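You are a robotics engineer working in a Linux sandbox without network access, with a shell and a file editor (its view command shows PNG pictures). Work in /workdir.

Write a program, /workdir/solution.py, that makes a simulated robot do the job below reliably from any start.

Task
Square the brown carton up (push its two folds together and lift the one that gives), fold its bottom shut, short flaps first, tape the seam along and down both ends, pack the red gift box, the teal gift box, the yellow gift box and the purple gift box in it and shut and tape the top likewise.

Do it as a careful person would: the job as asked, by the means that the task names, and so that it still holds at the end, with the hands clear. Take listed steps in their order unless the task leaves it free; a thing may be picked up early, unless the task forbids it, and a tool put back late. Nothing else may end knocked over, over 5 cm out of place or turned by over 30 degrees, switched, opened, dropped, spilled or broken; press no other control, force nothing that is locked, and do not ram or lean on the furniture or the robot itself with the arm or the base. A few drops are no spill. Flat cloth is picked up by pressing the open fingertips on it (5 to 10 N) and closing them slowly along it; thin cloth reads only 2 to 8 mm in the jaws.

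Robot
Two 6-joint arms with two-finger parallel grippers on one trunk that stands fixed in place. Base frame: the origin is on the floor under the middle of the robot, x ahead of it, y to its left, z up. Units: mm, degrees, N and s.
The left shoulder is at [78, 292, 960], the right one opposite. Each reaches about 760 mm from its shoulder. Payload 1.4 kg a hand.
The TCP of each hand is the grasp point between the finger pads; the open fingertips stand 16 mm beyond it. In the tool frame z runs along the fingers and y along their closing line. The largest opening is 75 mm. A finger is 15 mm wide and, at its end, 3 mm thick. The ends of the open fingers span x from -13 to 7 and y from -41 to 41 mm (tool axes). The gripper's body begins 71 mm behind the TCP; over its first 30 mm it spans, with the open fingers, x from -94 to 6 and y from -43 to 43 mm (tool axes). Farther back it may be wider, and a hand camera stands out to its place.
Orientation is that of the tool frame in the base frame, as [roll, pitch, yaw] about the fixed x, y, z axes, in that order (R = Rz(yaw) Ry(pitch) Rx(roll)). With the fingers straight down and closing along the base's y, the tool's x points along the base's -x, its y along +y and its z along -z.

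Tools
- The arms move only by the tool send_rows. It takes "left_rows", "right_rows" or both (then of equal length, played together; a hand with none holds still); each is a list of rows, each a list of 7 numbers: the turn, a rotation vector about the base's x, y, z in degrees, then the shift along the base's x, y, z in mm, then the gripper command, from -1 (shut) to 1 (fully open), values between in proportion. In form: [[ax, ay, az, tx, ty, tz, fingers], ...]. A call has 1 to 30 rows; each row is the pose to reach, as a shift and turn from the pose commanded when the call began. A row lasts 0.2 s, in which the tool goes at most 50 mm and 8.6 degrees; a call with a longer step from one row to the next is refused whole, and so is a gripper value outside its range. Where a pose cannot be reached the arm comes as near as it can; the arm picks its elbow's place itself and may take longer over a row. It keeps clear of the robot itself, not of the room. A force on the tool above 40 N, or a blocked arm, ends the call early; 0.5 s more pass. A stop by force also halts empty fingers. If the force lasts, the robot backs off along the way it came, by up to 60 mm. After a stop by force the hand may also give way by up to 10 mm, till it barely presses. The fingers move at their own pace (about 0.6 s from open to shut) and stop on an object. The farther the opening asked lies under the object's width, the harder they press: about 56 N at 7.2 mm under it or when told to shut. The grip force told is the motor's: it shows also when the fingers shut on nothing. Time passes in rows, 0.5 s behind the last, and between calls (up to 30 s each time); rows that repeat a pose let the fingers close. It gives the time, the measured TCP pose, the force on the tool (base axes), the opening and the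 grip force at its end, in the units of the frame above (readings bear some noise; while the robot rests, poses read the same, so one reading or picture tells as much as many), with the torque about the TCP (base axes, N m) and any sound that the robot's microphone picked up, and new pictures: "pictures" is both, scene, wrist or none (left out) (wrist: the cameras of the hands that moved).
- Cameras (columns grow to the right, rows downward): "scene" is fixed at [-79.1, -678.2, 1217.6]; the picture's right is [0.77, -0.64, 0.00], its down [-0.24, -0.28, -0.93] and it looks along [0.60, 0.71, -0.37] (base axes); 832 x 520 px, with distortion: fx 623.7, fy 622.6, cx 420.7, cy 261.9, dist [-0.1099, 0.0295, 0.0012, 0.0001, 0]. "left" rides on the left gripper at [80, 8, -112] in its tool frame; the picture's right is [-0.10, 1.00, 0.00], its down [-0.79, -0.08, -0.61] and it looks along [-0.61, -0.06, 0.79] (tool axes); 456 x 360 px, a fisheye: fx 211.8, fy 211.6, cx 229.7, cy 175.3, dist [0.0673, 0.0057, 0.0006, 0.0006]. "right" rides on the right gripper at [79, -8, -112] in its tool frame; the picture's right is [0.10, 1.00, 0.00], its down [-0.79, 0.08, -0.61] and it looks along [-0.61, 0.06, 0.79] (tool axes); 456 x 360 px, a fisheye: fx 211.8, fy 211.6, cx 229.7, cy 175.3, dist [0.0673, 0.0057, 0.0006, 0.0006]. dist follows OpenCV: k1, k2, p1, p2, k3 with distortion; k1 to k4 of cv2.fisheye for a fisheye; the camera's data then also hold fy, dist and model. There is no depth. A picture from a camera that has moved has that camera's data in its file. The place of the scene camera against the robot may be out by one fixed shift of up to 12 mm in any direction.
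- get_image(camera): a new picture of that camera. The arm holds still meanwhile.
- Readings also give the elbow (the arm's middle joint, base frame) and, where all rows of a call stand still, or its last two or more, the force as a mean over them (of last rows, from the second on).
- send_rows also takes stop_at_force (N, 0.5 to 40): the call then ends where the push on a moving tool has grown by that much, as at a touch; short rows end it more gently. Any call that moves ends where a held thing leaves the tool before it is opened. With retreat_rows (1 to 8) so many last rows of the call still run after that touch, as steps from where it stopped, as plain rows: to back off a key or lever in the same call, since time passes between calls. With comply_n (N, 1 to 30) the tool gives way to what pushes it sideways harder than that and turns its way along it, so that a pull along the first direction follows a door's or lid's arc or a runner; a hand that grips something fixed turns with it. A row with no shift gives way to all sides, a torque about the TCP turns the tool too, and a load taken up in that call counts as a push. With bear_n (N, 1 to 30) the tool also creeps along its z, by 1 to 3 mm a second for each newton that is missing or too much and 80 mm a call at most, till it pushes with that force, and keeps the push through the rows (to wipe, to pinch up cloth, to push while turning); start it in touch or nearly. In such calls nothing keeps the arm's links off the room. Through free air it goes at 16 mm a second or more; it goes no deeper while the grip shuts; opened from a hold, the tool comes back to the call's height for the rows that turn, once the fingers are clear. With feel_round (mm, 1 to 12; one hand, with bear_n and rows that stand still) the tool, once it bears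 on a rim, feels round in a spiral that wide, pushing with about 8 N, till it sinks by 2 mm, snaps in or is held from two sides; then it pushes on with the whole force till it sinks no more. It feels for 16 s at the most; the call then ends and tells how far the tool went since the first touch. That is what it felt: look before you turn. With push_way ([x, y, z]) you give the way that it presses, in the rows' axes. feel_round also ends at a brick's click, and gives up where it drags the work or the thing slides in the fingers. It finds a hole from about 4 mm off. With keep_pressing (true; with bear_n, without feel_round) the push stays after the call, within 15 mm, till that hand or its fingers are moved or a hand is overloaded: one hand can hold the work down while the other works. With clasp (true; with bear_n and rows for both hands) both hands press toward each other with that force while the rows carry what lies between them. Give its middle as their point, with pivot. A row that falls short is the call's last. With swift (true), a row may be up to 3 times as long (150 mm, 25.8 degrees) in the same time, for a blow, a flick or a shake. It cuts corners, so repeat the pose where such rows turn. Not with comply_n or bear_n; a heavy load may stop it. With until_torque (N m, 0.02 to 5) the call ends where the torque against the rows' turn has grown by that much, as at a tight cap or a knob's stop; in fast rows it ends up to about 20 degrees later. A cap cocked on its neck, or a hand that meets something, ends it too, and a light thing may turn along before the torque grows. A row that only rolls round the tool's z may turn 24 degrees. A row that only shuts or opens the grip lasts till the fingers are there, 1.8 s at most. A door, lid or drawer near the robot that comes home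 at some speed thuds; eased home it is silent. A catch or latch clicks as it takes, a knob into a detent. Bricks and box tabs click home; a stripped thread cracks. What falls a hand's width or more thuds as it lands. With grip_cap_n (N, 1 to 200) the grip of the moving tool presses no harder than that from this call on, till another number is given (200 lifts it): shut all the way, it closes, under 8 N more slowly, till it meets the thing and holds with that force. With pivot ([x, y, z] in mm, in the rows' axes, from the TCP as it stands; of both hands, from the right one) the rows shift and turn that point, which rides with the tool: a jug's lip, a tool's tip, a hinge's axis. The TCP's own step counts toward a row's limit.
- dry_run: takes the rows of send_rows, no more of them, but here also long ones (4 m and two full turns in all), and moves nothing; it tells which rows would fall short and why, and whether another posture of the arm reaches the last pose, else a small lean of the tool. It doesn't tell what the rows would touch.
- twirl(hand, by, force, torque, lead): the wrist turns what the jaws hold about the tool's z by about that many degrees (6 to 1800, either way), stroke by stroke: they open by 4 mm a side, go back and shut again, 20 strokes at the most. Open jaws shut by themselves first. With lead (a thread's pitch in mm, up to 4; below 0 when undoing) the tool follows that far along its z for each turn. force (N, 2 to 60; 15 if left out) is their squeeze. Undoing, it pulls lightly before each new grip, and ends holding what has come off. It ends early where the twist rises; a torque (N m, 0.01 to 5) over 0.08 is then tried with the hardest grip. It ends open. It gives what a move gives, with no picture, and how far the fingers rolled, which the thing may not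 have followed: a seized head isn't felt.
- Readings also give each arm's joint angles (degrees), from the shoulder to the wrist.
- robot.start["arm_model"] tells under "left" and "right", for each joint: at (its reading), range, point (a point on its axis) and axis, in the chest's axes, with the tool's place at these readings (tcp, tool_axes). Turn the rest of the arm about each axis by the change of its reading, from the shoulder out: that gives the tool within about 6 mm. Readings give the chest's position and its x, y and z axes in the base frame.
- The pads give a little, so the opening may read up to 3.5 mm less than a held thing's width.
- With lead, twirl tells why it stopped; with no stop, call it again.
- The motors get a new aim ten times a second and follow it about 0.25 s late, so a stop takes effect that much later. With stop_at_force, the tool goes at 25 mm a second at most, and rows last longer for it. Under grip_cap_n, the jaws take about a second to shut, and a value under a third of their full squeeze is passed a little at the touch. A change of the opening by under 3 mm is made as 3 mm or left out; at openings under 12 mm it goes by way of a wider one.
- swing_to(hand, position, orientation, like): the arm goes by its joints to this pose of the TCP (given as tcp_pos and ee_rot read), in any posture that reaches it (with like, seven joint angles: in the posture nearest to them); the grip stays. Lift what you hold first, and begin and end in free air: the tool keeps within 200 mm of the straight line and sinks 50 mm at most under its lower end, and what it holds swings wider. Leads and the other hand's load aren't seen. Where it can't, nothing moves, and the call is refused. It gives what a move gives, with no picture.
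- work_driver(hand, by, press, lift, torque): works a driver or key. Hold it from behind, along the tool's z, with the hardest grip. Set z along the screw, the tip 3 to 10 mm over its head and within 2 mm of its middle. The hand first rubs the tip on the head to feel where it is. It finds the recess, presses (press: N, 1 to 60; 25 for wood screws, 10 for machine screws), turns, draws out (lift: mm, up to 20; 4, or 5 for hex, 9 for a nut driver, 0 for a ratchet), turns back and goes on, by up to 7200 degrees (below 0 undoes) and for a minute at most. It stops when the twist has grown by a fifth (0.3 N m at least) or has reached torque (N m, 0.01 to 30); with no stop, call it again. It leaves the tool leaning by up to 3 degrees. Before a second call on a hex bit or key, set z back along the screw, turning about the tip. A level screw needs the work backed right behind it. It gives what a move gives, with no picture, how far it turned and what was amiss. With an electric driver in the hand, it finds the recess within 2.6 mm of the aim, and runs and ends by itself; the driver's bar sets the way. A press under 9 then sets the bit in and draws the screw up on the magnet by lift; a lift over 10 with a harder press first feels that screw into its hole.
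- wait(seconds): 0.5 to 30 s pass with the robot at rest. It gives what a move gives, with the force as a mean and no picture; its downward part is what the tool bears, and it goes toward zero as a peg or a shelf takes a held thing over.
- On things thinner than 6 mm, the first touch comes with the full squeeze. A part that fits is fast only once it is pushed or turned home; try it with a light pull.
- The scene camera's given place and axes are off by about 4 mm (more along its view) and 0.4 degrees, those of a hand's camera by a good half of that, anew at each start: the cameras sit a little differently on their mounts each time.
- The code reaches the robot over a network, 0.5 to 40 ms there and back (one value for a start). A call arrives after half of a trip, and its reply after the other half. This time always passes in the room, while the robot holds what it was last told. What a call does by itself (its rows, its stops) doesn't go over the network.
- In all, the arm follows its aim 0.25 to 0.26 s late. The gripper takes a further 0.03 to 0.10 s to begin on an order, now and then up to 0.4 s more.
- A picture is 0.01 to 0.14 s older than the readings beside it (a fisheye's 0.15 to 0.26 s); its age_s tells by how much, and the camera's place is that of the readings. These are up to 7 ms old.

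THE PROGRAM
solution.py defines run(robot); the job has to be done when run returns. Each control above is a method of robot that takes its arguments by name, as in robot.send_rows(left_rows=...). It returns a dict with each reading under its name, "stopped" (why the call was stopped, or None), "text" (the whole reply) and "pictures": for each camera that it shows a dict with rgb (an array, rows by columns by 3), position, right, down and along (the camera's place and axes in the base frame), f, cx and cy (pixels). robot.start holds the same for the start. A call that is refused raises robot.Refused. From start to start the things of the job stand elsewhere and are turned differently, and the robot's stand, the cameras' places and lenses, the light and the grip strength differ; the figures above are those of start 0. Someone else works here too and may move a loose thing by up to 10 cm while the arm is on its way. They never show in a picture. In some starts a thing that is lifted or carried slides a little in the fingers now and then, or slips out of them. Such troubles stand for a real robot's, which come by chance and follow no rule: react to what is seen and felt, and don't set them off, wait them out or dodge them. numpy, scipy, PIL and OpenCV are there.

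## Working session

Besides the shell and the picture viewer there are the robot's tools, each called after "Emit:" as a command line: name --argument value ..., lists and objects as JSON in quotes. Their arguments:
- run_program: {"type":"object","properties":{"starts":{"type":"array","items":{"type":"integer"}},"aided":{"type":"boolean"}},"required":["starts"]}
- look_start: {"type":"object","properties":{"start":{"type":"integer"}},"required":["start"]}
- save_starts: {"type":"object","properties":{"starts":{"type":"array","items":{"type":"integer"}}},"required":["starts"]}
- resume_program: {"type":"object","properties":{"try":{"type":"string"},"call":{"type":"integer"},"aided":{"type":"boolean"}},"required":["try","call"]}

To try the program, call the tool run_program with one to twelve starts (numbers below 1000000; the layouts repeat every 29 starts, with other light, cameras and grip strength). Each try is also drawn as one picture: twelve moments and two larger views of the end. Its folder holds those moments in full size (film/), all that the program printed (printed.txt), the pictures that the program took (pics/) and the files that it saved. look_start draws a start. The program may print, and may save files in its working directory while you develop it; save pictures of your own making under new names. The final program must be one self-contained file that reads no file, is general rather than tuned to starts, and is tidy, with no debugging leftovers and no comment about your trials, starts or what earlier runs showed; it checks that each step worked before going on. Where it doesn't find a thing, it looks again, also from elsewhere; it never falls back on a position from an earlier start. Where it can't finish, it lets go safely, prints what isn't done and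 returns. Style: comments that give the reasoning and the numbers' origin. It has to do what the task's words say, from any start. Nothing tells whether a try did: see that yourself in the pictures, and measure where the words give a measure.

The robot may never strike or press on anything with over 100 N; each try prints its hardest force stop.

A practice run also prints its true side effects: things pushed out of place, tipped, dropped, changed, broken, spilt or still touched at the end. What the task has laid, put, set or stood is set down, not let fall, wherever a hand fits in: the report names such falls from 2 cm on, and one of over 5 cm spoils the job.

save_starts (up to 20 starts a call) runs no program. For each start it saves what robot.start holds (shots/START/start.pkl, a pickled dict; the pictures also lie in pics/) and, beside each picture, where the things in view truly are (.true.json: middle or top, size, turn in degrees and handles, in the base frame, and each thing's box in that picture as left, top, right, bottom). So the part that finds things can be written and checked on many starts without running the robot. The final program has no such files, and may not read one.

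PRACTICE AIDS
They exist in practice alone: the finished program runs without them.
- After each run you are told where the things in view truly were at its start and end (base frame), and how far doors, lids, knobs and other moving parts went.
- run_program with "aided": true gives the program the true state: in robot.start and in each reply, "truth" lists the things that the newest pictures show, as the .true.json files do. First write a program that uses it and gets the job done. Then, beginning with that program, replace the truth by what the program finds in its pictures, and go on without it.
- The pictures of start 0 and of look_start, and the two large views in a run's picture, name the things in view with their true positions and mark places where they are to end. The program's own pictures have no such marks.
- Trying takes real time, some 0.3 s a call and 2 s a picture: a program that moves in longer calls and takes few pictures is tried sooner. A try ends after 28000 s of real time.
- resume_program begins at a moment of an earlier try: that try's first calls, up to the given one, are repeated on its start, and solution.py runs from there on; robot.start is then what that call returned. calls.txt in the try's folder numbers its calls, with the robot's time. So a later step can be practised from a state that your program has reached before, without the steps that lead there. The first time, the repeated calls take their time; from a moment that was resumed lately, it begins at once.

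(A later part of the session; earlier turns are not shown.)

```bash
cd /workdir; sed -n 1,330p src/f_steps.py
```

```text
# ---------------------------------------------------------------- the job

WORK_YAW = -52.0

# The right hand while it lifts the fold, in the flat carton's frame: the pad of its outer finger is the ramp.
RAMP_POINT, RAMP_CLEAR = np.array([0, -37.5, 16]), (250, -45, 145)
RAMP_START, RAMP_END = frame((-0.65, 0.2, -1), -Y), frame((-0.68, 0.21, -0.7), np.array([-0.14, -0.98, -0.15]))


def lifting(corner):
    """The ramp's place under the right wall, and the hand's orientation."""
    R = turn(rotvec(RAMP_END @ RAMP_START.T) * np.clip((corner - 15) / 45, 0, 1)) @ RAMP_START
    return np.array([110 + 142 * cosd(corner), -35, 142 * sind(corner) - 4 * cosd(corner)]), R


PIN_AT, AJAR = 18, 34  # the left hand's place along the ledge, and the corner angle of the first lift
FLAT_RIM = [(u, v, 0) for u in np.linspace(-113, 263, 9) for v in np.linspace(-127, 127, 7) if abs(u - 75) > 180 or abs(v) > 120]

# Ways to pinch a flap, in its frame (along the hinge, normal, toward the edge).
PINCHES = np.array([frame((sind(a), 0, -cosd(a)), s * X) for a in range(-60, 61, 5) for s in (1, -1)])
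PINCH_AT = 57  # from the hinge: the pads lie wholly on the flap

CREASE = (260, 395)  # N mm that bend a short and a long flap's crease
PUSH_AT = 57  # from a short flap's hinge
RIDGE_TIPS = np.array([(x, y, 16.0) for x in (-8, 7) for y in (-3, 3)])
RIDGES = unit(np.array([(x, y, -20) for x in (-33, 7) for y in (-11, 11)]) - RIDGE_TIPS)
RAMP_REACH = 24
HALF_SHUT = 54  # from 45 degrees on, a long flap keeps the short ones down


def ridge_slopes(R, inward):
    """Slopes of the shut fingers' four long edges, seen along the flap's edge."""
    ridges = RIDGES @ np.swapaxes(R, -1, -2)
    return np.degrees(np.arctan2(ridges[..., 2], ridges @ inward))


def ramp_place(box, sign, u, slope, fold, up):
    """Where the fingertip is while the sloping fingers lie on a long flap's edge."""
    hinge, outward, normal = box.flap(LONG, sign, fold)
    slope = min(slope, 90 - fold)
    down = RAMP_REACH * (sign * box.N * cosd(slope) - Z * sind(slope))
    return hinge + box.U * u + outward * FLAP + normal * BOARD / 2 + down + Z * up + sign * box.N * 0.6 * min(up, 25)


def gun_grip(lean, side, x):
    """The hand on the gun's handle, in the gun's frame; side 1 has its camera toward the nose."""
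    return np.array([x, 33, -6.0]), frame((sind(lean), 0, -cosd(lean)), side * X)


WORKING_GRIP = gun_grip(12, 1, -188)
ON_WALL, ON_TOP = 113.5 + ROLLER, 5.8 + ROLLER  # the roller's middle when it touches the carton


def on_gun(gun, grip):
    origin, axes = gun_frame(gun)
    return Way(origin + axes @ grip[0], axes @ grip[1], point=ZERO)


# The gifts go into the left end, so that the right flap can be bent in past square beside them.
# (u, n, and the way in which the gift is tilted: the fingers thicken upward and must miss the flaps)
SLOTS = [(-76, 40, (0, -14)), (-4, 40, (0, -14)), (-75, -38, (14, 0)), (-1, -38, (0, 0))]
GIFT_GRIP = GIFT[2] - 10  # the TCP over the gift's foot
GIFT_BALLS = np.array([(0, 0, z, 38) for z in (30, 46)], float)
OVER_GIFTS = 95
LEANS = range(-24, 49, 6)  # about the closing line, toward the camera


def gift_pose(gift, up=0):
    return gift.foot + up * Z, yawed(gift.yaw)


def slot_path(box, slot):
    """Poses of a gift from over the rim down to the floor.

    It enters nearer to the middle, and tilted toward the robot: so high, the hand can't point down."""
    u, n, tilt = slot
    tilt, entry = box.axes @ [*tilt, 0], -18 * box.N
    edge, up = tilt / max(norm(tilt), 1) * GIFT[0] / 2, Z * GIFT[2] / 2
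    centre = box.point(u, n, -2 * HALF_HEIGHT[SHORT] + BOARD / 2) + edge + turn(np.cross(Z, tilt)) @ (up - edge)
    inward = box.axes @ [12 * (u < -50), -12 * np.sign(n), 0]
    turns = [turn(np.cross(Z, between(tilt, entry, f))) for f in (1, 0.55, 0.2, 0, 0)]
    return [(centre + height * Z + share * inward - T @ up, T @ box.axes) for T, height, share in zip(turns, (205, 140, 95, 55, 0), (1, 1, 0.3, 0, 0))]


def on_gift(pose, grip, opening=None):
    foot, axes = pose
    return Way(foot + axes[:, 2] * GIFT_GRIP, axes @ grip, opening, point=ZERO)


def gift_grips(arm, poses, blocks, opening=75, leans=LEANS):
    """Ranking of the grips, in the gift's frame, that can follow its poses."""
    stops = [Stop(foot + axes[:, 2] * GIFT_GRIP, axes, blocks) for foot, axes in poses]
    return merged({lean: arm.rank(stops, lambda G: np.full(len(G), abs(lean) / 12), among=yawed(np.arange(4) * 90) @ DOWN @ about(1, -lean),
                              point=ZERO, opening=opening) for lean in leans})


def flap_frame(box, sign, u, fold):
    hinge, outward, _ = box.flap(LONG, sign, fold)
    return hinge + box.U * u + outward * PINCH_AT, np.array([box.U, np.cross(outward, box.U), outward]).T


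class Job:
    def __init__(self, robot):
        self.arms = Arms(robot)
        self.eyes = Eyes(robot, self.arms)
        self.box = None
        self.filled = []

    def around(self):
        return ROOM + self.eyes.blocks()

    def travel(self, pace=42, **goals):
        self.arms.travel(goals, self.around() + self.box.blocks(), pace)

    def approach(self, pace=42, **goals):
        """Travel to the carton, and make sure from there that it is where the hands expect it."""
        self.travel(pace, **goals)
        self.eyes.sight(list(goals), self.box)

    def look(self, *otherwise):
        """With both hands out of the way, see where the carton has got to."""
        self.travel(**PARK)
        self.box = self.eyes.look(self.box, *otherwise)

    def spot(self, length, width, yaw, wish, room=12, overhang=15):
        """The free place nearest to `wish` for a footprint of this size."""
        x, y = np.meshgrid(np.arange(330, 640, 5.0), np.arange(-330, 20, 5.0))
        centres = np.c_[x.ravel(), y.ravel(), np.full(x.size, TABLE + 4)]
        k = np.linspace(-0.5, 0.5, 9)
        rim = np.array([(a * length, b * width, 0) for a in k for b in k if max(abs(a), abs(b)) == 0.5]) @ yawed(yaw).T
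        points = centres[:, None] + rim
        free = clearance(np.concatenate([points, np.zeros(points.shape[:2] + (1,))], -1), self.eyes.footprints())
        cost = norm(centres[:, :2] - wish) + 5 * shortfall(free, room) + 2 * shortfall(points[..., 0].min(1), self.eyes.edge - overhang)
        note('spot', centres[cost.argmin()], free[cost.argmin()])  # DEV
        return centres[cost.argmin(), :2]

    def work_spot(self, sealed=False):
        """The tape gun pushes the carton some way along its seam, so room is left at its left end.

        Sealed, it stands lower: farther out, the gun then clears the robot's plate."""
        U = yawed(WORK_YAW)[:2, 0]
        return self.spot(227 + 24, 157, WORK_YAW, np.array([475 if sealed else 450, -145]) - 12 * U, overhang=55) + 12 * U

    # -------- squaring

    def lie_cost(self, x, y, yaw):
        """How badly a place suits for squaring, for arrays of places of the flat carton: 0 is good."""
        axes, origin = yawed(yaw), np.stack([x, y, np.full_like(x, TABLE + BOARD)], -1)
        spots = lambda points: origin[:, None] + np.array(points, float) @ np.swapaxes(axes, 1, 2)
        room = lambda points, blocks: clearance(np.pad(spots(points), ((0, 0), (0, 0), (0, 1))), blocks)
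        arm = self.arms["right"]
        reach = lambda p, R: arm.inverse(spots([p])[:, 0] - axes @ R @ RAMP_POINT, axes @ R)
        cost = shortfall(reach(*lifting(50))[1], 14) + shortfall(reach(RAMP_CLEAR, RAMP_START)[1], 6)
        cost += shortfall(clearance(arm.body(reach((268, -35, 0), RAMP_START)[0], 75)[:, TIPS:], self.around()[1:]), 14)
        cost += shortfall(spots([(0, -125, 0)])[:, 0, 0], 332)  # nearer, the left hand meets the robot's plate
        cost += 3 * shortfall(room(FLAT_RIM + [(280, v, 0) for v in (-50, -20)], self.eyes.footprints()), 8)
        cost += shortfall(room([(-110, v, 70) for v in range(-120, 121, 20)], self.eyes.gift_blocks()), 45) / 8
        return cost + shortfall(spots([(u, -127, 0) for u in (0, 260)])[..., 0].min(1), self.eyes.edge + 5) / 4

    def shift_flat(self):
        """Slide the flat carton to where both hands can work on it; returns False if it lies there."""
        arms, flat = self.arms, self.box
        origin = flat.wall(LONG, -1)[0]
        x, y, yaw = (v.ravel() for v in np.meshgrid(np.arange(440, 561, 10.0), np.arange(-210, -29, 10.0), np.arange(-108, -73, 4.0)))
        x, y, yaw = np.r_[origin[0], x], np.r_[origin[1], y], np.r_[flat.yaw, yaw]
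        bad = self.lie_cost(x, y, yaw)
        k = np.argmin(bad + (np.hypot(x - x[0], y - y[0]) + 2 * abs(yaw - yaw[0])) / 8)
        note('lie', bad[0], bad[k], x[k], y[k], yaw[k])  # DEV
        if bad[0] < bad[k] + 40:
            return False
        # The open fingertips press on the middle: their pads hold better than the table does.
        ends = [np.array([x[i], y[i], TABLE + 2 * BOARD]) + yawed(yaw[i]) @ [75, 0, 0] for i in (0, k)]
        spin = yawed(yaw[k] - yaw[0])
        stops = [Stop(p + z * Z, T, self.around()) for p, T in zip(ends, (np.eye(3), spin)) for z in (0, 40)]
        R = arms["right"].rank(stops, lambda G: 0 * G[..., 0, 0], among=yawed(np.arange(0, 360, 10)) @ DOWN, opening=75).R[0]
        self.approach(right=Way(ends[0] + 45 * Z, R, 75))
        arms.settle({"right": Way(ends[0] + 12 * Z, R)})
        arms.go({"right": [Way(ends[0], R, force=-f * Z) for f in (2, 8)]}, pace=6)
        pull = 2.5 * unit(ends[1] - ends[0])
        arms.go({"right": [Way(ends[0], R, force=pull - 8 * Z), Way(ends[1], spin @ R, force=pull - 8 * Z)]}, pace=8, learn=0.8, free={"right": Z})
        arms.go({"right": Way(ends[1], spin @ R, force=pull - 8 * Z)}, pace=8)
        arms.relax()
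        arms.go({"right": [Way(arms.at("right"), spin @ R), Way(ends[1] + 50 * Z, spin @ R)]}, pace=12)
        self.box = Carton.lying(x[k], y[k], yaw[k], FLAT)
        return True

    def open_up(self):
        """Push the right fold toward the left one and lift it, while the left hand keeps the lower layer down.

        The lower layer shows only as a ledge of 4 mm. Only a steep finger holds on that, and a steep
        hand is in the rising flaps' way: so the carton is first opened a little, and the gap that it
        keeps lets a slanting finger in."""
        arms, flat = self.arms, self.box
        U, V = flat.U, -flat.A
        axes, origin = np.array([U, V, Z]).T, flat.wall(LONG, -1)[0] + Z * BOARD / 2
        at = lambda u, v, z: origin + axes @ [u, v, z]
        reach = lambda c: np.array([(*at(-110 + r * cosd(c), v, r * sind(c)), 4) for r in range(30, 151, 20) for v in range(-120, 121, 30)])
        widest = max([c for c in range(90, 121, 2) if clearance(reach(c), self.eyes.gift_blocks()) > 12] + [90])

        def ramp(u, z, force=ZERO):
            return Way(at(u, -35, z), axes @ RAMP_START, 75, force, RAMP_POINT)

        def lift(corner, force=1.5):
            p, R = lifting(corner)
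            return Way(at(*p), axes @ R, 75, force * (Z * cosd(corner) - U * sind(corner)), RAMP_POINT)

        def pin(lean, inmost, corner, strict):
            """Chooses the left hand's orientation; returns a function for its ways."""
            sweep = Block(at(40, 0, 0), axes, (540, 254, 300 * sind(min(corner, 90)) + 7))
            passing = np.concatenate([arms.body("right", arms.solve("right", lift(c))[0], 75) for c in np.linspace(corner / 2, corner, 3)])
            R = arms["left"].choose([Stop(at(PIN_AT, v, z), blocks=self.around(), near=[sweep]) for v, z in ((inmost, 0), (-142, 0), (-142, 50))],
                                    lambda G: (np.degrees(np.arctan2(G[..., 2] @ V, -G[..., 2, 2])) - lean) ** 2 * strict / 4
                                    + 150 * strict * (G[..., 1] @ U) ** 2 + 8 * (G[..., 2] @ U) ** 2, want=6, other=passing)
            return lambda v, z, force=0: Way(at(PIN_AT, v, z), R, 0, force * (0.2 * V - Z))

        steep, slanting = pin(24, -126, AJAR, 1), pin(45, -116, widest + 3, 0.06)
        self.approach(left=steep(-142, 50), right=ramp(272, 60))
        arms.settle({"left": steep(-142, 20), "right": ramp(272, 40)})
        arms.go({"left": steep(-142, 4), "right": ramp(272, 8)}, pace=10, learn=0.8)
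        arms.go({"left": steep(-142, -BOARD, 3), "right": ramp(272, 0, -2 * Z)}, pace=5, dwell=2)
        arms.nudge["left"] = arms.nudge["left"] + Z * (TABLE - arms.at("left")[2])
        note('touch', arms.nudge["left"])  # DEV
        arms.settle({"left": steep(-138, 3.5)}, within=1.5, pace=5)
        arms.go({"left": steep(-124, 3.5)}, pace=4)  # against the upper flap's edge, which pushes the carton a little
        arms.go({"left": [steep(-121, 0, 1), steep(-121, 0, 4), steep(-121, 0, 9)]}, pace=4)
        note('ledge', arms.at("left")[2] - TABLE)  # DEV
        arms.go({"right": ramp(252, 0, -1.5 * Z - 4 * U)}, pace=4)
        arms.go({"right": [lift(c) for c in np.linspace(0, AJAR, 4)]}, pace=8, learn=0.8)
        arms.go({"right": lift(AJAR)}, dwell=20)
        self.eyes.peek()  # DEV
        arms.go({"right": [lift(c, 0) for c in np.linspace(AJAR, 3, 4)]}, pace=12)
        self.eyes.peek()  # DEV

        arms.go({"left": [steep(-121, 0), steep(-142, 12), slanting(-142, 12)]})
        arms.settle({"left": slanting(-138, 5)}, pace=8)
        arms.go({"left": [slanting(-116, 4), slanting(-114, 0, 3), slanting(-114, 0, 9)]}, pace=5)
        note('ledge', arms.at("left")[2] - TABLE)  # DEV
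        arms.go({"right": [lift(c) for c in (10, 20, 30)]}, pace=10)
        self.eyes.peek()  # DEV
        arms.go({"right": [lift(c) for c in np.linspace(40, widest + 3, 9)]}, pace=12)
        arms.wait(9)  # a crease keeps more of its bend when it is held
        self.eyes.peek()  # DEV
        arms.go({"right": [lift(c, 0) for c in np.linspace(widest, 45, 7)]}, pace=15)
        arms.go({"left": [slanting(-118, 2), slanting(-142, 50)], "right": [lift(45, 0), ramp(0, 0)._replace(at=at(*RAMP_CLEAR))]}, pace=15)
        self.box = Carton.lying(*(origin + 6 * V)[:2], flat.yaw, 0.6 * widest)

    def stand_up(self, sealed):
        """Pinch the upper flap of the lying carton and turn it onto its far end, at the work place.

        The hand cannot lie level so near the robot: it comes down at the pitch `first`, and turns
        less than the carton does. The flap's crease takes up the difference."""
        arms, box = self.arms, self.box
        goal = Carton.standing(*self.work_spot(sealed), WORK_YAW, box.corner, sealed)
        depth, half = goal.centre[2] - TABLE, box.centre[2] - TABLE
        steepest, free = 76, 66  # from `free` on, the carton stands on its far edge and drops onto its end

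        def held(t, u, first):
            f = min(t / free, 1)
            U, ahead, _ = yawed(between(box.yaw, goal.yaw, ease(f))).T
            edge = between(box.centre - box.A * depth - Z * half, goal.centre - goal.N * half - Z * depth, ease(f))
            lift = 10 * np.sqrt(abs(np.sin(np.pi * f))) - 3 * (t > free)
            centre = edge + turn(-U * t) @ (Z * half - ahead * depth) + Z * lift
            return flap_frame(box.but(centre=centre, U=U, A=turn(-U * t) @ -ahead), 1, u, t - between(first, steepest, f))

        def around_edge(u, first):
            """Where the open jaws have the flap, which is still level, between them."""
            p, F = held(0, u, first)
            return flap_frame(box, 1, u, 0)[0] + (FLAP - PINCH_AT) * (box.A - F[:, 2]) + 17 * np.tan(np.radians(first)) * unit(Z - F[:, 2] * F[2, 2])

        options = []
        for u, first in ((u, first) for u in (-50, -25, 0, 25) for first in (18, 26, 35)):
            frames = [held(t, u, first) for t in (0, 20, 40, 60, 75, 90)]
            stops = [Stop(p, F @ frames[0][1].T, self.around()) for p, F in frames]
            stops += [Stop(around_edge(u, first) + d * frames[0][1][:, 2], np.eye(3), self.around() + box.blocks((1, LONG, 1))) for d in (0, 50)]
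            stops += [stops[5]._replace(at=stops[5].at + z * Z, blocks=goal.blocks((1, LONG, 1))) for z in (0, 50)]
            best = arms["right"].rank(stops, lambda G: (G[..., 2] @ box.U) ** 2 * 6, among=frames[0][1] @ PINCHES, point=ZERO, opening=46)
            balance = u + 75 * cosd(box.corner)  # how far the pinch is from above the carton's middle
            options.append((best.cost[0] + abs(balance) / 15 + first / 8, best.room[0], u, first, frames[0][1].T @ best.R[0]))
        cost, room, u, first, grip = min(options, key=lambda o: o[0])
        note('stand', cost, room, u, first, grip.round(2).tolist())  # DEV
        if room < -3:
            raise Trouble("no way to turn the carton up")

        def way(t):
            p, F = held(t, u, first)
            return Way(p, F @ grip, point=ZERO)

        inside = way(0)._replace(at=around_edge(u, first), opening=46)
        before = inside._replace(at=inside.at - 50 * inside.R[:, 2])
        self.approach(right=before._replace(at=before.at + 15 * Z))
        arms.settle({"right": before})
        arms.go({"right": inside}, pace=10, learn=0.5)
        self.eyes.peek()  # DEV
        self.pinch({"right": way(0)})
        self.eyes.peek()  # DEV
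        for start, end in ((0, 30), (30, free), (free, 90)):
            arms.go({"right": [way(t) for t in np.linspace(start, end, 6)[1:]]}, pace=14)
            self.eyes.peek()  # DEV
        done = way(90)._replace(at=between(way(90).at, flap_frame(goal, 1, u, 0)[0], 0.6), opening=44)
        arms.go({"right": done}, dwell=3)
        arms.relax()
        arms.go({"right": done._replace(at=done.at + 55 * Z)})
        self.box = goal

    def pinch(self, ways):
        self.arms.go({h: w._replace(opening=0) for h, w in ways.items()}, dwell=6, grip_cap_n=25)
        note('pinch', [self.arms.width(h) for h in ways])  # DEV

    def pull_square(self, widest=135, hold=10):
        """Pinch both long flaps and pull the corners past square, since the creases spring back."""
        arms, box = self.arms, self.box
        x, y = self.work_spot()
        goal = Carton.standing(x, y, WORK_YAW)
        state = lambda f, corner: box.but(centre=between(box.centre, goal.centre, f), U=yawed(between(box.yaw, goal.yaw, f))[:, 0], corner=corner)

        def ranking(h, u):
            sign, stops = -SIDE[h], []
            for b, up, opening in ((box, 0, 36), (box, 48, 36), (state(1, widest), 0, 4), (goal, 0, 30), (goal, 45, 30)):
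                p, F = flap_frame(b, sign, u, 0)
                stops.append(Stop(p + up * Z, b.axes @ box.axes.T, self.around() + b.blocks((1, LONG, sign)), [b.panel(LONG, sign, 0)], opening))
            return arms[h].rank(stops, lambda G: (G[..., 2] @ box.U) ** 2 * 4 + (70 - abs(u)) / 15, flap_frame(box, sign, u, 0)[1] @ PINCHES, ZERO, want=10)

        chosen, along = choose_both(**{h: merged({s * u: ranking(h, s * u) for u in (40, 55, 70)}) for h, s in SIDE.items()})

        def ways(b, up=0, opening=None, pull=0):
            frames = {h: flap_frame(b, -SIDE[h], along[h], 0) for h in SIDE}
            line = unit(frames["right"][0] - frames["left"][0])
            return {h: Way(p + up * Z, b.axes @ box.axes.T @ chosen[h], opening, SIDE[h] * pull * line, ZERO) for h, (p, _) in frames.items()}

        self.approach(**ways(box, 48, 40))
```

```bash
cd /workdir; sed -n 331,780p src/f_steps.py
```

```text
        arms.settle(ways(box, 44))
        arms.go(ways(box), pace=10, learn=0.5)
        self.pinch(ways(box))
        self.eyes.peek()  # DEV
        corners = np.linspace(box.corner, widest, 9)
        arms.go(together([ways(state(min(k / 4, 1), c), pull=min(k, 3)) for k, c in enumerate(corners)]), pace=12)
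        self.eyes.peek()  # DEV
        arms.go(ways(state(1, widest), pull=6))
        arms.wait(hold)
        self.eyes.peek()  # DEV
        arms.go(together([ways(state(1, c)) for c in np.linspace(widest, 90, 5)]), pace=15, learn=0.7)
        arms.go(ways(goal))
        self.eyes.peek()  # DEV
        arms.go(ways(goal, opening=30), dwell=3)
        arms.relax()
        arms.go(ways(goal, 48))
        self.box = goal

    # -------- folding

    def fold_short(self, folds):
        """Push both short flaps in with the fingertips, to {hand: angle}; returns a function for the ways.

        Pushed from both ends at once, the light carton stays where it is. Without a bottom it would
        fold flat between two points, so the left hand is open and holds its wall's direction."""
        arms, box = self.arms, self.box
        opening = {"left": 0 if box.sealed else 66, "right": 0}
        among = {"left": ORIENTATIONS if box.sealed else np.array([frame(box.U * cosd(p) - Z * sind(p), -Z) for p in range(36, 70, 2)]), "right": ORIENTATIONS}
        # (n, the hand's first tilt); on the top, the left finger keeps out of the far flap's way
        variants = {"left": [(-36, 0), (-26, 0)] if box.sealed else [(0, 0)], "right": [(n, tilt) for n in (-12, 0) for tilt in (0, 14, 28)]}

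        def place(h, variant, share, out):
            """The left hand steepens as its flap dips; the right one, which starts at the end of its reach, rights itself."""
            n, tilt = variants[h][int(variant)]
            hinge, outward, normal = box.flap(SHORT, SIDE[h], share * folds[h])
            T = turn(box.N * max(share * folds[h] - 100, 0) / 2 if h == "left" else box.U * tilt * (1 - share))
            return hinge + PUSH_AT * outward + out * normal + n * box.N, T, normal

        def ranking(h, variant):
            s, stops = SIDE[h], []
            for share, out in ((0, 36), (0.3, 4), (0.55, 30), (0.7, 4), (1.02, 4)):
                stops.append(Stop(*place(h, variant, share, out)[:2], self.around() + box.blocks((1, SHORT, -1), (1, SHORT, 1)), [box.panel(SHORT, s, share * folds[h])]))
            if box.sealed and h == "left":
                stops[-1].blocks.extend(box.panel(LONG, 1, fold) for fold in range(10, 100, 10))
            slant = -Z - s * box.U * (1.1 if h == "left" else 0.3)
            return arms[h].rank(stops, lambda G: angle(G[..., 2], slant) ** 2 / 200 + np.abs(variants[h][variant]).sum() / 8,
                                among[h], opening=opening[h], keep=500, want=14)

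        chosen, variant = choose_both(**{h: merged({k: ranking(h, k) for k in range(len(variants[h]))}) for h in SIDE})

        def ways(share, out=4, effort=dict.fromkeys(SIDE, 0)):
            places = {h: place(h, variant[h], share, out) for h in SIDE}
            return {h: Way(p, T @ chosen[h], opening[h], -normal * effort[h] * min(share * 8, 1)) for h, (p, T, normal) in places.items()}

        def reached(h):
            hinge, outward, normal = box.flap(SHORT, SIDE[h], 70)
            return (74 + heading((arms.at(h) - hinge) @ np.array([outward, -normal]).T)) / folds[h]

        # The aim is never far ahead of the flaps: else the tips would slide down to the hinges.
        self.approach(**ways(0, 36))
        arms.go(ways(0, 24), learn=0.8)
        aim, done, effort = 0, 0, dict.fromkeys(SIDE, CREASE[SHORT] / PUSH_AT)
        while done < 0.975:
            last, aim = aim, min(max(done + 0.18, aim), 1)
            arms.go(together([ways(f, effort=effort) for f in np.linspace(last, aim, 3)]), pace=11, learn=0.6,
                    free={h: place(h, variant[h], aim, 0)[2] for h in SIDE}, slack=22)
            effort = {h: effort[h] + np.clip(0.1 * folds[h] * (aim - reached(h)), -1, 1.5) for h in SIDE}
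            done = min(map(reached, SIDE))
            note('short', aim, [reached(h) * folds[h] for h in SIDE], list(effort.values()))  # DEV
            self.eyes.peek()  # DEV
            if max(effort.values()) > 13:
                raise Trouble("a short flap is stuck")
        arms.wait(9)  # a crease keeps more of its bend when it is held
        return ways

    def leave_short(self, ways, *hands):
        self.arms.relax(*hands)
        self.arms.go({h: [ways(share, out)[h] for share, out in ((0.8, 4), (0.6, 10), (0.45, 36))] for h in hands})

    def ramps(self, beside=None):
        """Chooses how the hands lie on the long flaps' edges, the right one on the far flap; returns a function for their ways.

        The sloping fingers push a flap in and down at once, so that the carton doesn't slide."""
        arms, box = self.arms, self.box

        # (near flap, far flap, height over their edges); on the top, the far flap goes first
        moments = [(0, 0, 45), (0, 0, 0), *([(0, 30, 0), (0, HALF_SHUT, 0), (30, HALF_SHUT, 0)] if box.sealed else [(30, 30, 0)]), (HALF_SHUT, HALF_SHUT, 0), (90, 90, 0)]

        def ranking(h, u):
            sign, stops = SIDE[h], []
            for near, far, up in moments:
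                own, other = (far, near)[::sign]
                stops.append(Stop(ramp_place(box, sign, u, 42, own, up), np.eye(3), self.around() + [box.panel(LONG, -sign, other)][:other < 90],
                                  [box.panel(LONG, sign, own), box.hull()]))
            return arms[h].rank(stops, lambda G: (ridge_slopes(G, -sign * box.N).min(-1) - 42) ** 2 / 20 + 30 * shortfall(-sign * G[..., 2] @ box.U, 0.3) + abs(u) / 5
                                + 30 * shortfall(sign * G[..., 0] @ box.U, 0.1), want=16, other=beside if h == "right" else None)

        chosen, along = choose_both(**{h: merged({s * u: ranking(h, s * u) for u in (10, 26)}) for h, s in SIDE.items()})

        def ways(hands, fold, up=0, effort=1.0):
            result = {}
            for h in hands:
                sign, slopes = SIDE[h], ridge_slopes(chosen[h], -SIDE[h] * box.N)
                tilt = np.interp(fold, (0, 45, 65, 90), (slopes.min() - 10, 30, 20, 0))
                lever = np.interp(fold, (80 - slopes.min(), 90 - slopes.min()), (FLAP, FLAP - RAMP_REACH))
                force = (-sign * box.N * sind(tilt) - Z * cosd(tilt)) * CREASE[LONG] / lever / sind(tilt + fold)
                result[h] = Way(ramp_place(box, sign, along[h], slopes.min(), fold, up), chosen[h], 0, effort * force, RIDGE_TIPS[slopes.argmin()])
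            return result

        return ways

    def start_long(self, ways, *hands):
        arms = self.arms
        self.approach(**ways(hands, 0, 45, 0))
        arms.go(ways(hands, 0, 25, 0), learn=0.8)
        arms.go(ways(hands, 0, 12, 0), learn=0.8)
        arms.go(ways(hands, 0, 0, 0.7), pace=9)
        self.bend_long(ways, hands, (0, 15, 32, HALF_SHUT))

    def bend_long(self, ways, hands, folds):
        for first, last in zip(folds, folds[1:]):
            self.arms.go(together([ways(hands, f) for f in np.linspace(first, last, 3)[1:]]), pace=9, learn=0.4, slack=26)
            self.eyes.peek()  # DEV

    def finish_long(self, ways):
        """Pressed flat for a while, the long flaps spring back only half way."""
        arms = self.arms
        self.bend_long(ways, SIDE, (HALF_SHUT, 72, 92))
        arms.go(ways(SIDE, 92, effort=1.35), dwell=20)
        self.eyes.peek()  # DEV
        arms.relax()
        arms.go(together([ways(SIDE, f, effort=0.2) for f in (90, 70, 45)] + [ways(SIDE, 35, 45, 0)]))
        self.box = self.box.but(flaps=(90, 90, 50, 50))

    def fold_bottom_short(self):
        """Bent in by 145 degrees, the short flaps spring back to level."""
        self.leave_short(self.fold_short({"left": 145, "right": 145}), *SIDE)
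        self.box = self.box.but(flaps=(90, 90, 0, 0))

    def fold_bottom_long(self):
        ramps = self.ramps()
        self.start_long(ramps, *SIDE)
        self.finish_long(ramps)

    def fold_top(self):
        """The gifts stop the left flap just past level, so the left hand holds it until the far flap is over it."""
        short = self.fold_short({"left": 97, "right": 145})
        self.leave_short(short, "right")
        self.box = self.box.but(flaps=(90, 90, 0, 0))
        ramps = self.ramps(beside=self.arms.body("left"))
        self.start_long(ramps, "right")
        self.leave_short(short, "left")
        self.box = self.box.but(flaps=(90, 90, 0, HALF_SHUT))
        self.start_long(ramps, "left")
        self.finish_long(ramps)

    # -------- taping

    def grip_gun(self, way):
        arms = self.arms
        self.travel(right=way._replace(at=way.at + 75 * Z, opening=52))
        arms.settle({"right": way._replace(at=way.at + 40 * Z)})
        arms.settle({"right": way}, pace=12)
        arms.go({"right": way._replace(opening=0)}, dwell=5, grip_cap_n=200)
        note('handle', arms.width("right"))  # DEV

    def leave_gun(self, way):
        arms = self.arms
        arms.load["right"], arms.held["right"] = (ZERO, 0.0), ()
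        arms.go({"right": way._replace(at=way.at - 3 * Z)}, pace=4)
        arms.go({"right": way._replace(opening=52)}, dwell=3)
        arms.relax()
        arms.go({"right": way._replace(at=way.at + 70 * Z)})

    def slide_gun(self, goal):
        """Slide and turn the lying gun on its board."""
        arms, start = self.arms, self.eyes.gun
        path = [Place(between(start.foot, goal.foot, f), between(start.yaw, goal.yaw, f)) for f in np.linspace(0, 1, 7)]
        grips = [gun_grip(lean, -1, -226) for lean in (0, 8, 16, 24)]
        grip = max(grips, key=lambda g: min(14, *(arms.solve("right", on_gun(p, g))[1] for p in path)))
        self.grip_gun(on_gun(start, grip))
        arms.go({"right": [on_gun(p, grip)._replace(force=2.5 * Z) for p in path]}, pace=9)
        self.leave_gun(on_gun(goal, grip))
        self.eyes.gun = goal

    def gun_station(self):
        """Where the gun must lie for the working grip, which the last joint can't turn to as the gun is found."""
        gun, options = self.eyes.gun, []
        for back, yaw in ((b, a) for b in range(0, 141, 20) for a in range(10, 81, 3)):
            place = Place(gun.foot - back * yawed(gun.yaw)[:, 0], yaw)
            way = on_gun(place, WORKING_GRIP)
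            margin = min(self.arms.solve("right", way._replace(at=way.at + z * Z))[1] for z in (0, 75))
            options.append((shortfall(margin, 9) + back / 20 + yaw / 10, back, yaw, place))
        note('station', min(options)[:3])  # DEV
        return min(options)[-1]

    def take_gun(self):
        arms, way = self.arms, on_gun(self.eyes.gun, WORKING_GRIP)
        self.grip_gun(way)
        p, R = WORKING_GRIP
        arms.held["right"] = (np.c_[(GUN_BALLS[:, :3] - p) @ R, GUN_BALLS[:, 3]],)
        arms.load["right"] = ((GUN_CENTRE - p) @ R, GUN_WEIGHT)
        self.station, self.eyes.gun = self.eyes.gun, None
        arms.go({"right": [way._replace(at=way.at + z * Z) for z in (15, 75)]}, pace=10)

    def put_gun(self):
        arms, way = self.arms, on_gun(self.station, WORKING_GRIP)
        self.travel(pace=26, right=way._replace(at=way.at + 75 * Z))
        arms.go({"right": way._replace(at=way.at + 25 * Z)}, learn=0.8)
        arms.go({"right": way._replace(at=way.at + 8 * Z)}, pace=8, learn=0.8)
        arms.go({"right": way}, pace=4)
        self.leave_gun(way)
        self.eyes.gun = self.station

    def gun(self, u, a, tilt, force=ZERO):
        """The gun with its roller on the seam's line, its handle leaning by `tilt` to the left."""
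        U, (grip_at, grip) = self.box.U, WORKING_GRIP
        axes = np.array([U * sind(tilt) - Z * cosd(tilt), Z * sind(tilt) + U * cosd(tilt), -self.box.N]).T
        return Way(self.box.point(u, 0, a), axes @ grip, None, force, -grip_at @ grip)

    def far_lean(self):
        """The gun's tilt on the left wall: under 45 degrees the blade cuts, and too far over the hand meets the robot's plate."""
        room = lambda tilt: clearance(self.arms.body("right", self.arms.solve("right", self.gun(-ON_WALL - 5, -52, tilt))[0]), ROOM)
        return max([tilt for tilt in range(52, 63, 2) if room(tilt) > 0] + [52])

    def follow(self, sign):
        """The roller on an end wall shows how far the carton has slid."""
        slid = self.box.local(self.arms.at("right"))[0] - sign * ON_WALL
        note('slid', slid)  # DEV
        self.box = self.box.but(centre=self.box.centre + self.box.U * slid)

    def tape_on(self):
        """Roll the gun up the right wall and along the seam."""
        arms, U, gun = self.arms, self.box.U, self.gun

        # The left hand's two fingertips hold the two long flaps down, and the carton against the
        # roller. The steeper the hand, the harder it can press and the better its pads grip.
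        def hold(a, opening, force=ZERO, pitch=None):
            return Way(self.box.point(-50, 0, a), frame(U * cosd(pitch or steepest) - Z * sind(pitch or steepest), -U), opening, force)

        steepest = max([p for p in range(40, 86, 3) if all(arms.solve("left", hold(a, 0, pitch=p))[1] > 9 for a in (0, 75))] + [40])
        note('holder', steepest)  # DEV
        self.travel(pace=26, right=gun(ON_WALL + 40, -20, -3))
        self.travel(left=hold(75, 75))
        arms.settle({"left": hold(58, 75), "right": gun(ON_WALL + 18, -40, -3)})
        arms.go({"left": [hold(38, 70, -4 * Z), hold(24, 58, -9 * Z), hold(10, 50, -11 * Z)]}, pace=8, learn=0.5, free={"left": Z})
        pressing = hold(6, 50, -17 * Z)
        arms.go({"left": pressing, "right": gun(ON_WALL, -40, -3, -1 * U)}, pace=6, learn=0.6, free={"left": Z, "right": U})
        self.eyes.peek()  # DEV
        arms.go({"left": pressing._replace(force=pressing.force + 2.5 * U), "right": gun(ON_WALL, -40, -3, -6.5 * U)}, pace=6, learn=0.6, free={"left": Z, "right": U})
        arms.go({"right": gun(ON_WALL, -18, -3, 1.5 * Z - 6.5 * U)}, pace=6, learn=0.4, free={"right": U})
        self.eyes.peek()  # DEV
        self.follow(1)
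        arms.go({"right": [gun(ON_WALL, -2, -3, 1.5 * Z - 6 * U), gun(ON_WALL - 4, ON_TOP + 2, 0, Z - 1.5 * U), gun(ON_WALL - 26, ON_TOP + 3, 0, -U)]}, pace=6)
        arms.go({"right": [gun(ON_WALL - 28, ON_TOP, 0, -U - 7 * Z), gun(70, ON_TOP, 0, -U - 9 * Z)]}, pace=7, learn=0.6, free={"right": Z})
        arms.go({"right": gun(45, ON_TOP, 0, -U - 9 * Z)}, pace=7, learn=0.6, free={"right": Z})
        self.eyes.peek()  # DEV

        # The tape holds the flaps now. The left hand makes way, and presses beside the seam.
        lean = self.far_lean()
        along = [(5, ON_TOP, 12), (-35, ON_TOP, 26), (-65, ON_TOP, 40), (-90, ON_TOP, lean - 4)]
        down = [(-ON_WALL - 10, 0, lean), (-ON_WALL, -48, lean), (-ON_WALL - 8, -48, 28)]
        passing = np.concatenate([arms.body("right", arms.solve("right", gun(*w))[0]) for w in along + down])
        best = merged({u: arms["left"].rank([Stop(self.box.point(u, 58, a), blocks=self.around(), near=[self.box.hull()]) for a in (6, 45)],
                               lambda G: (angle(G[..., 2], -Z) - 40) ** 2 / 300, other=passing, want=22, keep=1200) for u in (-78, -40, 0)})
        note('press', best.cost[0], best.room[0], best.variant[0], (self.box.axes.T @ best.R[0]).T[[0, 2]].round(2).tolist())  # DEV
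        press = lambda a, force=ZERO: Way(self.box.point(best.variant[0], 58, a), best.R[0], 0, force)
        arms.relax("left")
        arms.go({"left": [pressing._replace(at=arms.at("left"), force=ZERO), hold(60, 50)]})
        self.travel(left=press(50))
        arms.go({"left": press(20)}, learn=0.8)
        arms.go({"left": [press(6, -2 * Z), press(6, -15 * Z)]}, pace=9)
        self.eyes.peek()  # DEV
        for w in along:
            arms.go({"right": gun(*w, -U - 7 * Z)}, pace=8, learn=0.6, free={"right": Z})

    def tape_off(self):
        """Roll down the left wall, and cut."""
        arms, U, gun, pressing, lean = self.arms, self.box.U, self.gun, self.arms.way["left"], self.far_lean()
        arms.nudge["right"] = arms.nudge["right"] + Z * (arms.way["right"].at - arms.at("right"))[2]  # the roller is known to be on the top
        arms.go({"right": [gun(-105, ON_TOP, lean, -U - 5 * Z), gun(-ON_WALL, ON_TOP - 6, lean, -U - Z), gun(-ON_WALL - 10, -10, lean, -Z)]}, pace=6)
        self.eyes.peek()  # DEV
        arms.go({"right": gun(-ON_WALL, -12, lean, 2.5 * U - Z)}, pace=6, learn=0.6, free={"right": U})  # higher, it would roll back over the corner
        self.follow(-1)
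        arms.go({"left": pressing._replace(force=pressing.force - 2.5 * U), "right": gun(-ON_WALL, -14, lean, 6 * U - Z)}, pace=6, learn=0.5, free={"left": Z, "right": U})
        self.eyes.peek()  # DEV
        for a in (-32, -50):
            arms.go({"right": gun(-ON_WALL, a, lean, 6 * U - Z)}, pace=6, learn=0.5, free={"right": U})
            self.eyes.peek()  # DEV
        for out, a, tilt, push in ((3, -50, 36, 4), (8, -50, 24, 3), (8, -62, 24, 3), (30, -62, 24, 0), (50, -50, 30, 0)):
            arms.go({"right": gun(-ON_WALL - out, a, tilt, push * U)}, pace=9)
            if "snap" in arms.heard[-1]:
                break
        arms.relax()
        arms.go({"left": [pressing._replace(force=ZERO), pressing._replace(at=pressing.at + 14 * Z, force=ZERO)],
                 "right": [gun(-ON_WALL - 25, -45, 40), gun(-ON_WALL - 40, -30, 45)]})
        self.box = self.box.but(flaps=(90,) * 4)
        self.travel(pace=26, left=ASIDE["left"], right=gun(ON_WALL, 80, 0))

    # -------- turning over

    def tip_over(self):
        """Lay the carton on its far wall, so that its open end faces the robot.

        The shut fingertips clasp it by its end walls, nearer to the robot than its weight: then the
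        weight turns it the same way as the hands do. Past `turned` it pivots on its far edge."""
        arms, box = self.arms, self.box
        yaw, turned = -76.0, 55
        ahead = yawed(yaw)[:, 1]
        goal = Carton.lying(*(self.spot(227 + 30, 180, yaw, (455, -150)) + 37 * ahead[:2]), yaw, sealed=True)
        half, tall = 78.5, HALF_HEIGHT[LONG] + FLAP

        def state(t):
            """The axle, the seam's direction, the hands' turn and the carton at the tilt t."""
            f = ease(t / turned)
            spin = yawed(f * (yaw - box.yaw))
            U = spin @ box.U
            edge = between(box.centre + half * box.N - tall * Z, goal.centre + tall * goal.A - half * Z, f)
            axes = turn(-U * t) @ spin @ box.axes
            centre = edge + axes @ [0, -half, tall] + Z * np.interp(t, (0, 15, turned - 8, turned + 12, 90), (0, 8, 12, 0, -3))
            return centre + axes @ [0, -40, 13], U, turn(-U * min(t, turned)) @ spin, box.but(centre=centre, U=U, A=axes[:, 2])

        def ranking(h):
            s, stops = SIDE[h], []
            for t, out in ((0, 30), (0, 3), (28, 3), (turned, 3), (90, 3), (90, 30)):
                axle, U, T, carton = state(t)
                stops.append(Stop(axle + s * U * (113.5 + out), T, self.around() + carton.blocks()))
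            return arms[h].rank(stops, lambda G: (angle(G[..., 2], -s * box.U) - 45) ** 2 / 100, want=12)

        chosen, _ = choose_both(**{h: ranking(h) for h in SIDE})

        def ways(t, out=3, push=4.5, up=0):
            axle, U, T, _ = state(t)
            return {h: Way(axle + s * U * (113.5 + out) + up * Z, T @ chosen[h], 0, -s * U * push) for h, s in SIDE.items()}

        self.approach(**ways(0, 40, 0, 15))
        arms.settle(ways(0, 20, 0))
        arms.go(ways(0, push=1), pace=5, learn=0.5, free={h: box.U for h in SIDE})
        arms.go(ways(0), pace=4, dwell=2)
        self.eyes.peek()  # DEV
        for first, last in ((0, 28), (28, turned), (turned, 90)):
            arms.go(together([ways(t) for t in np.linspace(first, last, 6)[1:]]), pace=9)
            self.eyes.peek()  # DEV
        arms.relax()
        arms.go(together([ways(90, push=0), ways(90, 30, 0)]), pace=8)
        self.box = goal

    # -------- packing

    def beside(self, name):
        """Everything but this gift."""
        return ROOM + self.eyes.blocks(name) + self.box.blocks()

    def pick(self, h, name, grip):
        arms, gift = self.arms, self.eyes.gifts[name]
        self.travel(**{h: on_gift(gift_pose(gift, 70), grip, 75), OTHER[h]: ASIDE[OTHER[h]]})
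        arms.settle({h: on_gift(gift_pose(gift, 42), grip)})
        arms.settle({h: on_gift(gift_pose(gift), grip)}, pace=12)
        arms.go({h: on_gift(gift_pose(gift), grip, 0)}, dwell=5, grip_cap_n=30)
        note('gift', arms.width(h))  # DEV
        del self.eyes.gifts[name]
        arms.held[h] = (np.c_[(GIFT_BALLS[:, :3] - GIFT_GRIP * Z) @ grip, GIFT_BALLS[:, 3]],)
        arms.go({h: [on_gift(gift_pose(gift, up), grip) for up in (12, OVER_GIFTS)]})

    def release(self, h, way, opening):
        arms = self.arms
        arms.go({h: way._replace(at=way.at - 3 * Z)}, pace=5)
        arms.go({h: arms.way[h]._replace(opening=opening)}, dwell=3)
        arms.held[h] = ()

    def bring_near(self, name, lean):
        """The left hand sets a gift down where the right hand, leaning so, can take it."""
        arms, gift, blocks = self.arms, self.eyes.gifts[name], self.beside(name)
        x, y, yaw = (v.ravel() for v in np.meshgrid(np.arange(self.eyes.edge + 30, 600, 8.0), np.arange(-330, 200, 10.0), gift.yaw + np.arange(-45, 45, 15)))
        feet = np.c_[x, y, np.full_like(x, TABLE)]
        rim = feet[:, None] + np.array([(a, b, 4) for a in (-27, 0, 27) for b in (-27, 0, 27)]) @ yawed(-yaw)
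        board = self.eyes.boards["gift"]
        on_board = np.abs((rim - board.centre) @ board.axes)[..., :2].max((1, 2)) < board.half[0]
        feet[on_board, 2] = ON_BOARD
        R = yawed(yaw[:, None] + np.arange(4) * 90) @ DOWN @ about(1, -lean)
        margin = arms["right"].inverse((feet + (GIFT_GRIP + OVER_GIFTS) * Z)[:, None], R)[1].max(1)
        tall = self.box.blocks() + self.eyes.gift_blocks(name)
        cost = (shortfall(margin, 14) + shortfall(clearance(np.c_[feet + 50 * Z, np.full_like(x, 38)][:, None], tall), 45) / 40 + norm(feet - gift.foot) / 40
                + 3 * shortfall(clearance(np.pad(rim, ((0, 0), (0, 0), (0, 1))), self.eyes.footprints()), 9) * ~on_board + shortfall(rim[..., 0].min(1), self.eyes.edge + 5) / 4)
        options = []
        for _ in range(10):
            k = cost.argmin()
            goal = Place(feet[k], yaw[k])
            poses = [gift_pose(p, up) for p in (goal, gift) for up in (0, OVER_GIFTS)]
            left, right = gift_grips(arms["left"], poses, blocks), gift_grips(arms["right"], poses[:2], blocks, leans=[lean])
            options.append((cost[k] + left.cost[0] + right.cost[0], min(left.room[0], right.room[0]), k, goal, left.R[0]))
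            cost[(norm(feet - feet[k]) < 25) & (yaw == yaw[k])] = np.inf
        total, room, _, goal, grip = min(options, key=lambda o: o[0])
        note('transfer', total, room, goal.foot, angle(grip[:, 2], -Z))  # DEV
        if room < 0:
            raise Trouble(f"no place to hand the {name} gift box over")
        self.pick("left", name, grip)
        self.travel(pace=30, left=on_gift(gift_pose(goal, OVER_GIFTS), grip))
        arms.go({"left": on_gift(gift_pose(goal, 18), grip)}, learn=0.85)
        self.release("left", on_gift(gift_pose(goal), grip), 75)
        arms.go({"left": on_gift(gift_pose(goal, 60), grip)})
        self.eyes.gifts[name] = goal

    def pack(self, name, slot):
        arms, path = self.arms, slot_path(self.box, slot)
        into = gift_grips(arms["right"], path, self.beside(name) + self.packed(), 66)

        def best_pair():
            pick = gift_grips(arms["right"], [gift_pose(self.eyes.gifts[name], up) for up in (0, OVER_GIFTS)], self.beside(name))
            total = into.cost[:, None] + pick.cost + 1e6 * (into.variant[:, None] != pick.variant)
            i, j = np.unravel_index(total.argmin(), total.shape)
            note('pack', name, into.cost[0], total[i, j], into.variant[i], into.room[i], pick.room[j])  # DEV
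            return total[i, j] - into.cost[0], into.R[i], pick.R[j]

        if best_pair()[0] > 12:
            self.bring_near(name, into.variant[0])
        _, grip, first_grip = best_pair()
        self.pick("right", name, first_grip)
        ways = [on_gift(pose, grip) for pose in path]
        self.travel(pace=30, right=ways[0])
        arms.settle({"right": ways[0]})
        self.eyes.peek("right")  # DEV
        arms.go({"right": ways[1:3]}, learn=0.85)
        arms.go({"right": ways[3]}, pace=10, learn=0.6)
        self.eyes.peek("right")  # DEV
        arms.go({"right": ways[4]._replace(at=ways[4].at + 6 * Z)}, pace=10, learn=0.6)
        self.release("right", ways[4], 66)
        self.eyes.peek("right")  # DEV
        arms.go({"right": [ways[3], ways[1]]})
        self.eyes.peek("right")  # DEV
        self.filled.append(slot)

    def packed(self):
        return [Block(self.box.point(u, n, -54), self.box.axes, GIFT) for u, n, _ in self.filled]


def plan(job):  # DEV
    def shift():  # DEV
        for _ in range(3):  # DEV
            if not job.shift_flat(): break  # DEV
            job.look()  # DEV
    def station(): job.home = job.eyes.gun; job.slide_gun(job.gun_station())  # DEV
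    def survey(): job.box = job.eyes.survey()  # DEV
    def pack(k):  # DEV
        job.pack(GIFTS[k], SLOTS[k]); job.look()  # DEV
    L = lambda f, *a: lambda: (f(*a), job.look())  # DEV
    return [('survey', survey), ('shift', shift), ('open', L(job.open_up)), ('stand', L(job.stand_up, False)), ('square', L(job.pull_square)),  # DEV
            ('short', L(job.fold_bottom_short)), ('long', job.fold_bottom_long), ('station', L(station)), ('take', job.take_gun), ('on', job.tape_on), ('off', job.tape_off),  # DEV
            ('put', L(job.put_gun)), ('tip', L(job.tip_over)), ('up', L(job.stand_up, True)), *[(f'pack{k}', lambda k=k: pack(k)) for k in range(4)],  # DEV
            ('top', L(job.fold_top)), ('take2', job.take_gun), ('on2', job.tape_on), ('off2', job.tape_off), ('put2', job.put_gun), ('home', L(lambda: job.slide_gun(job.home)))]  # DEV
```

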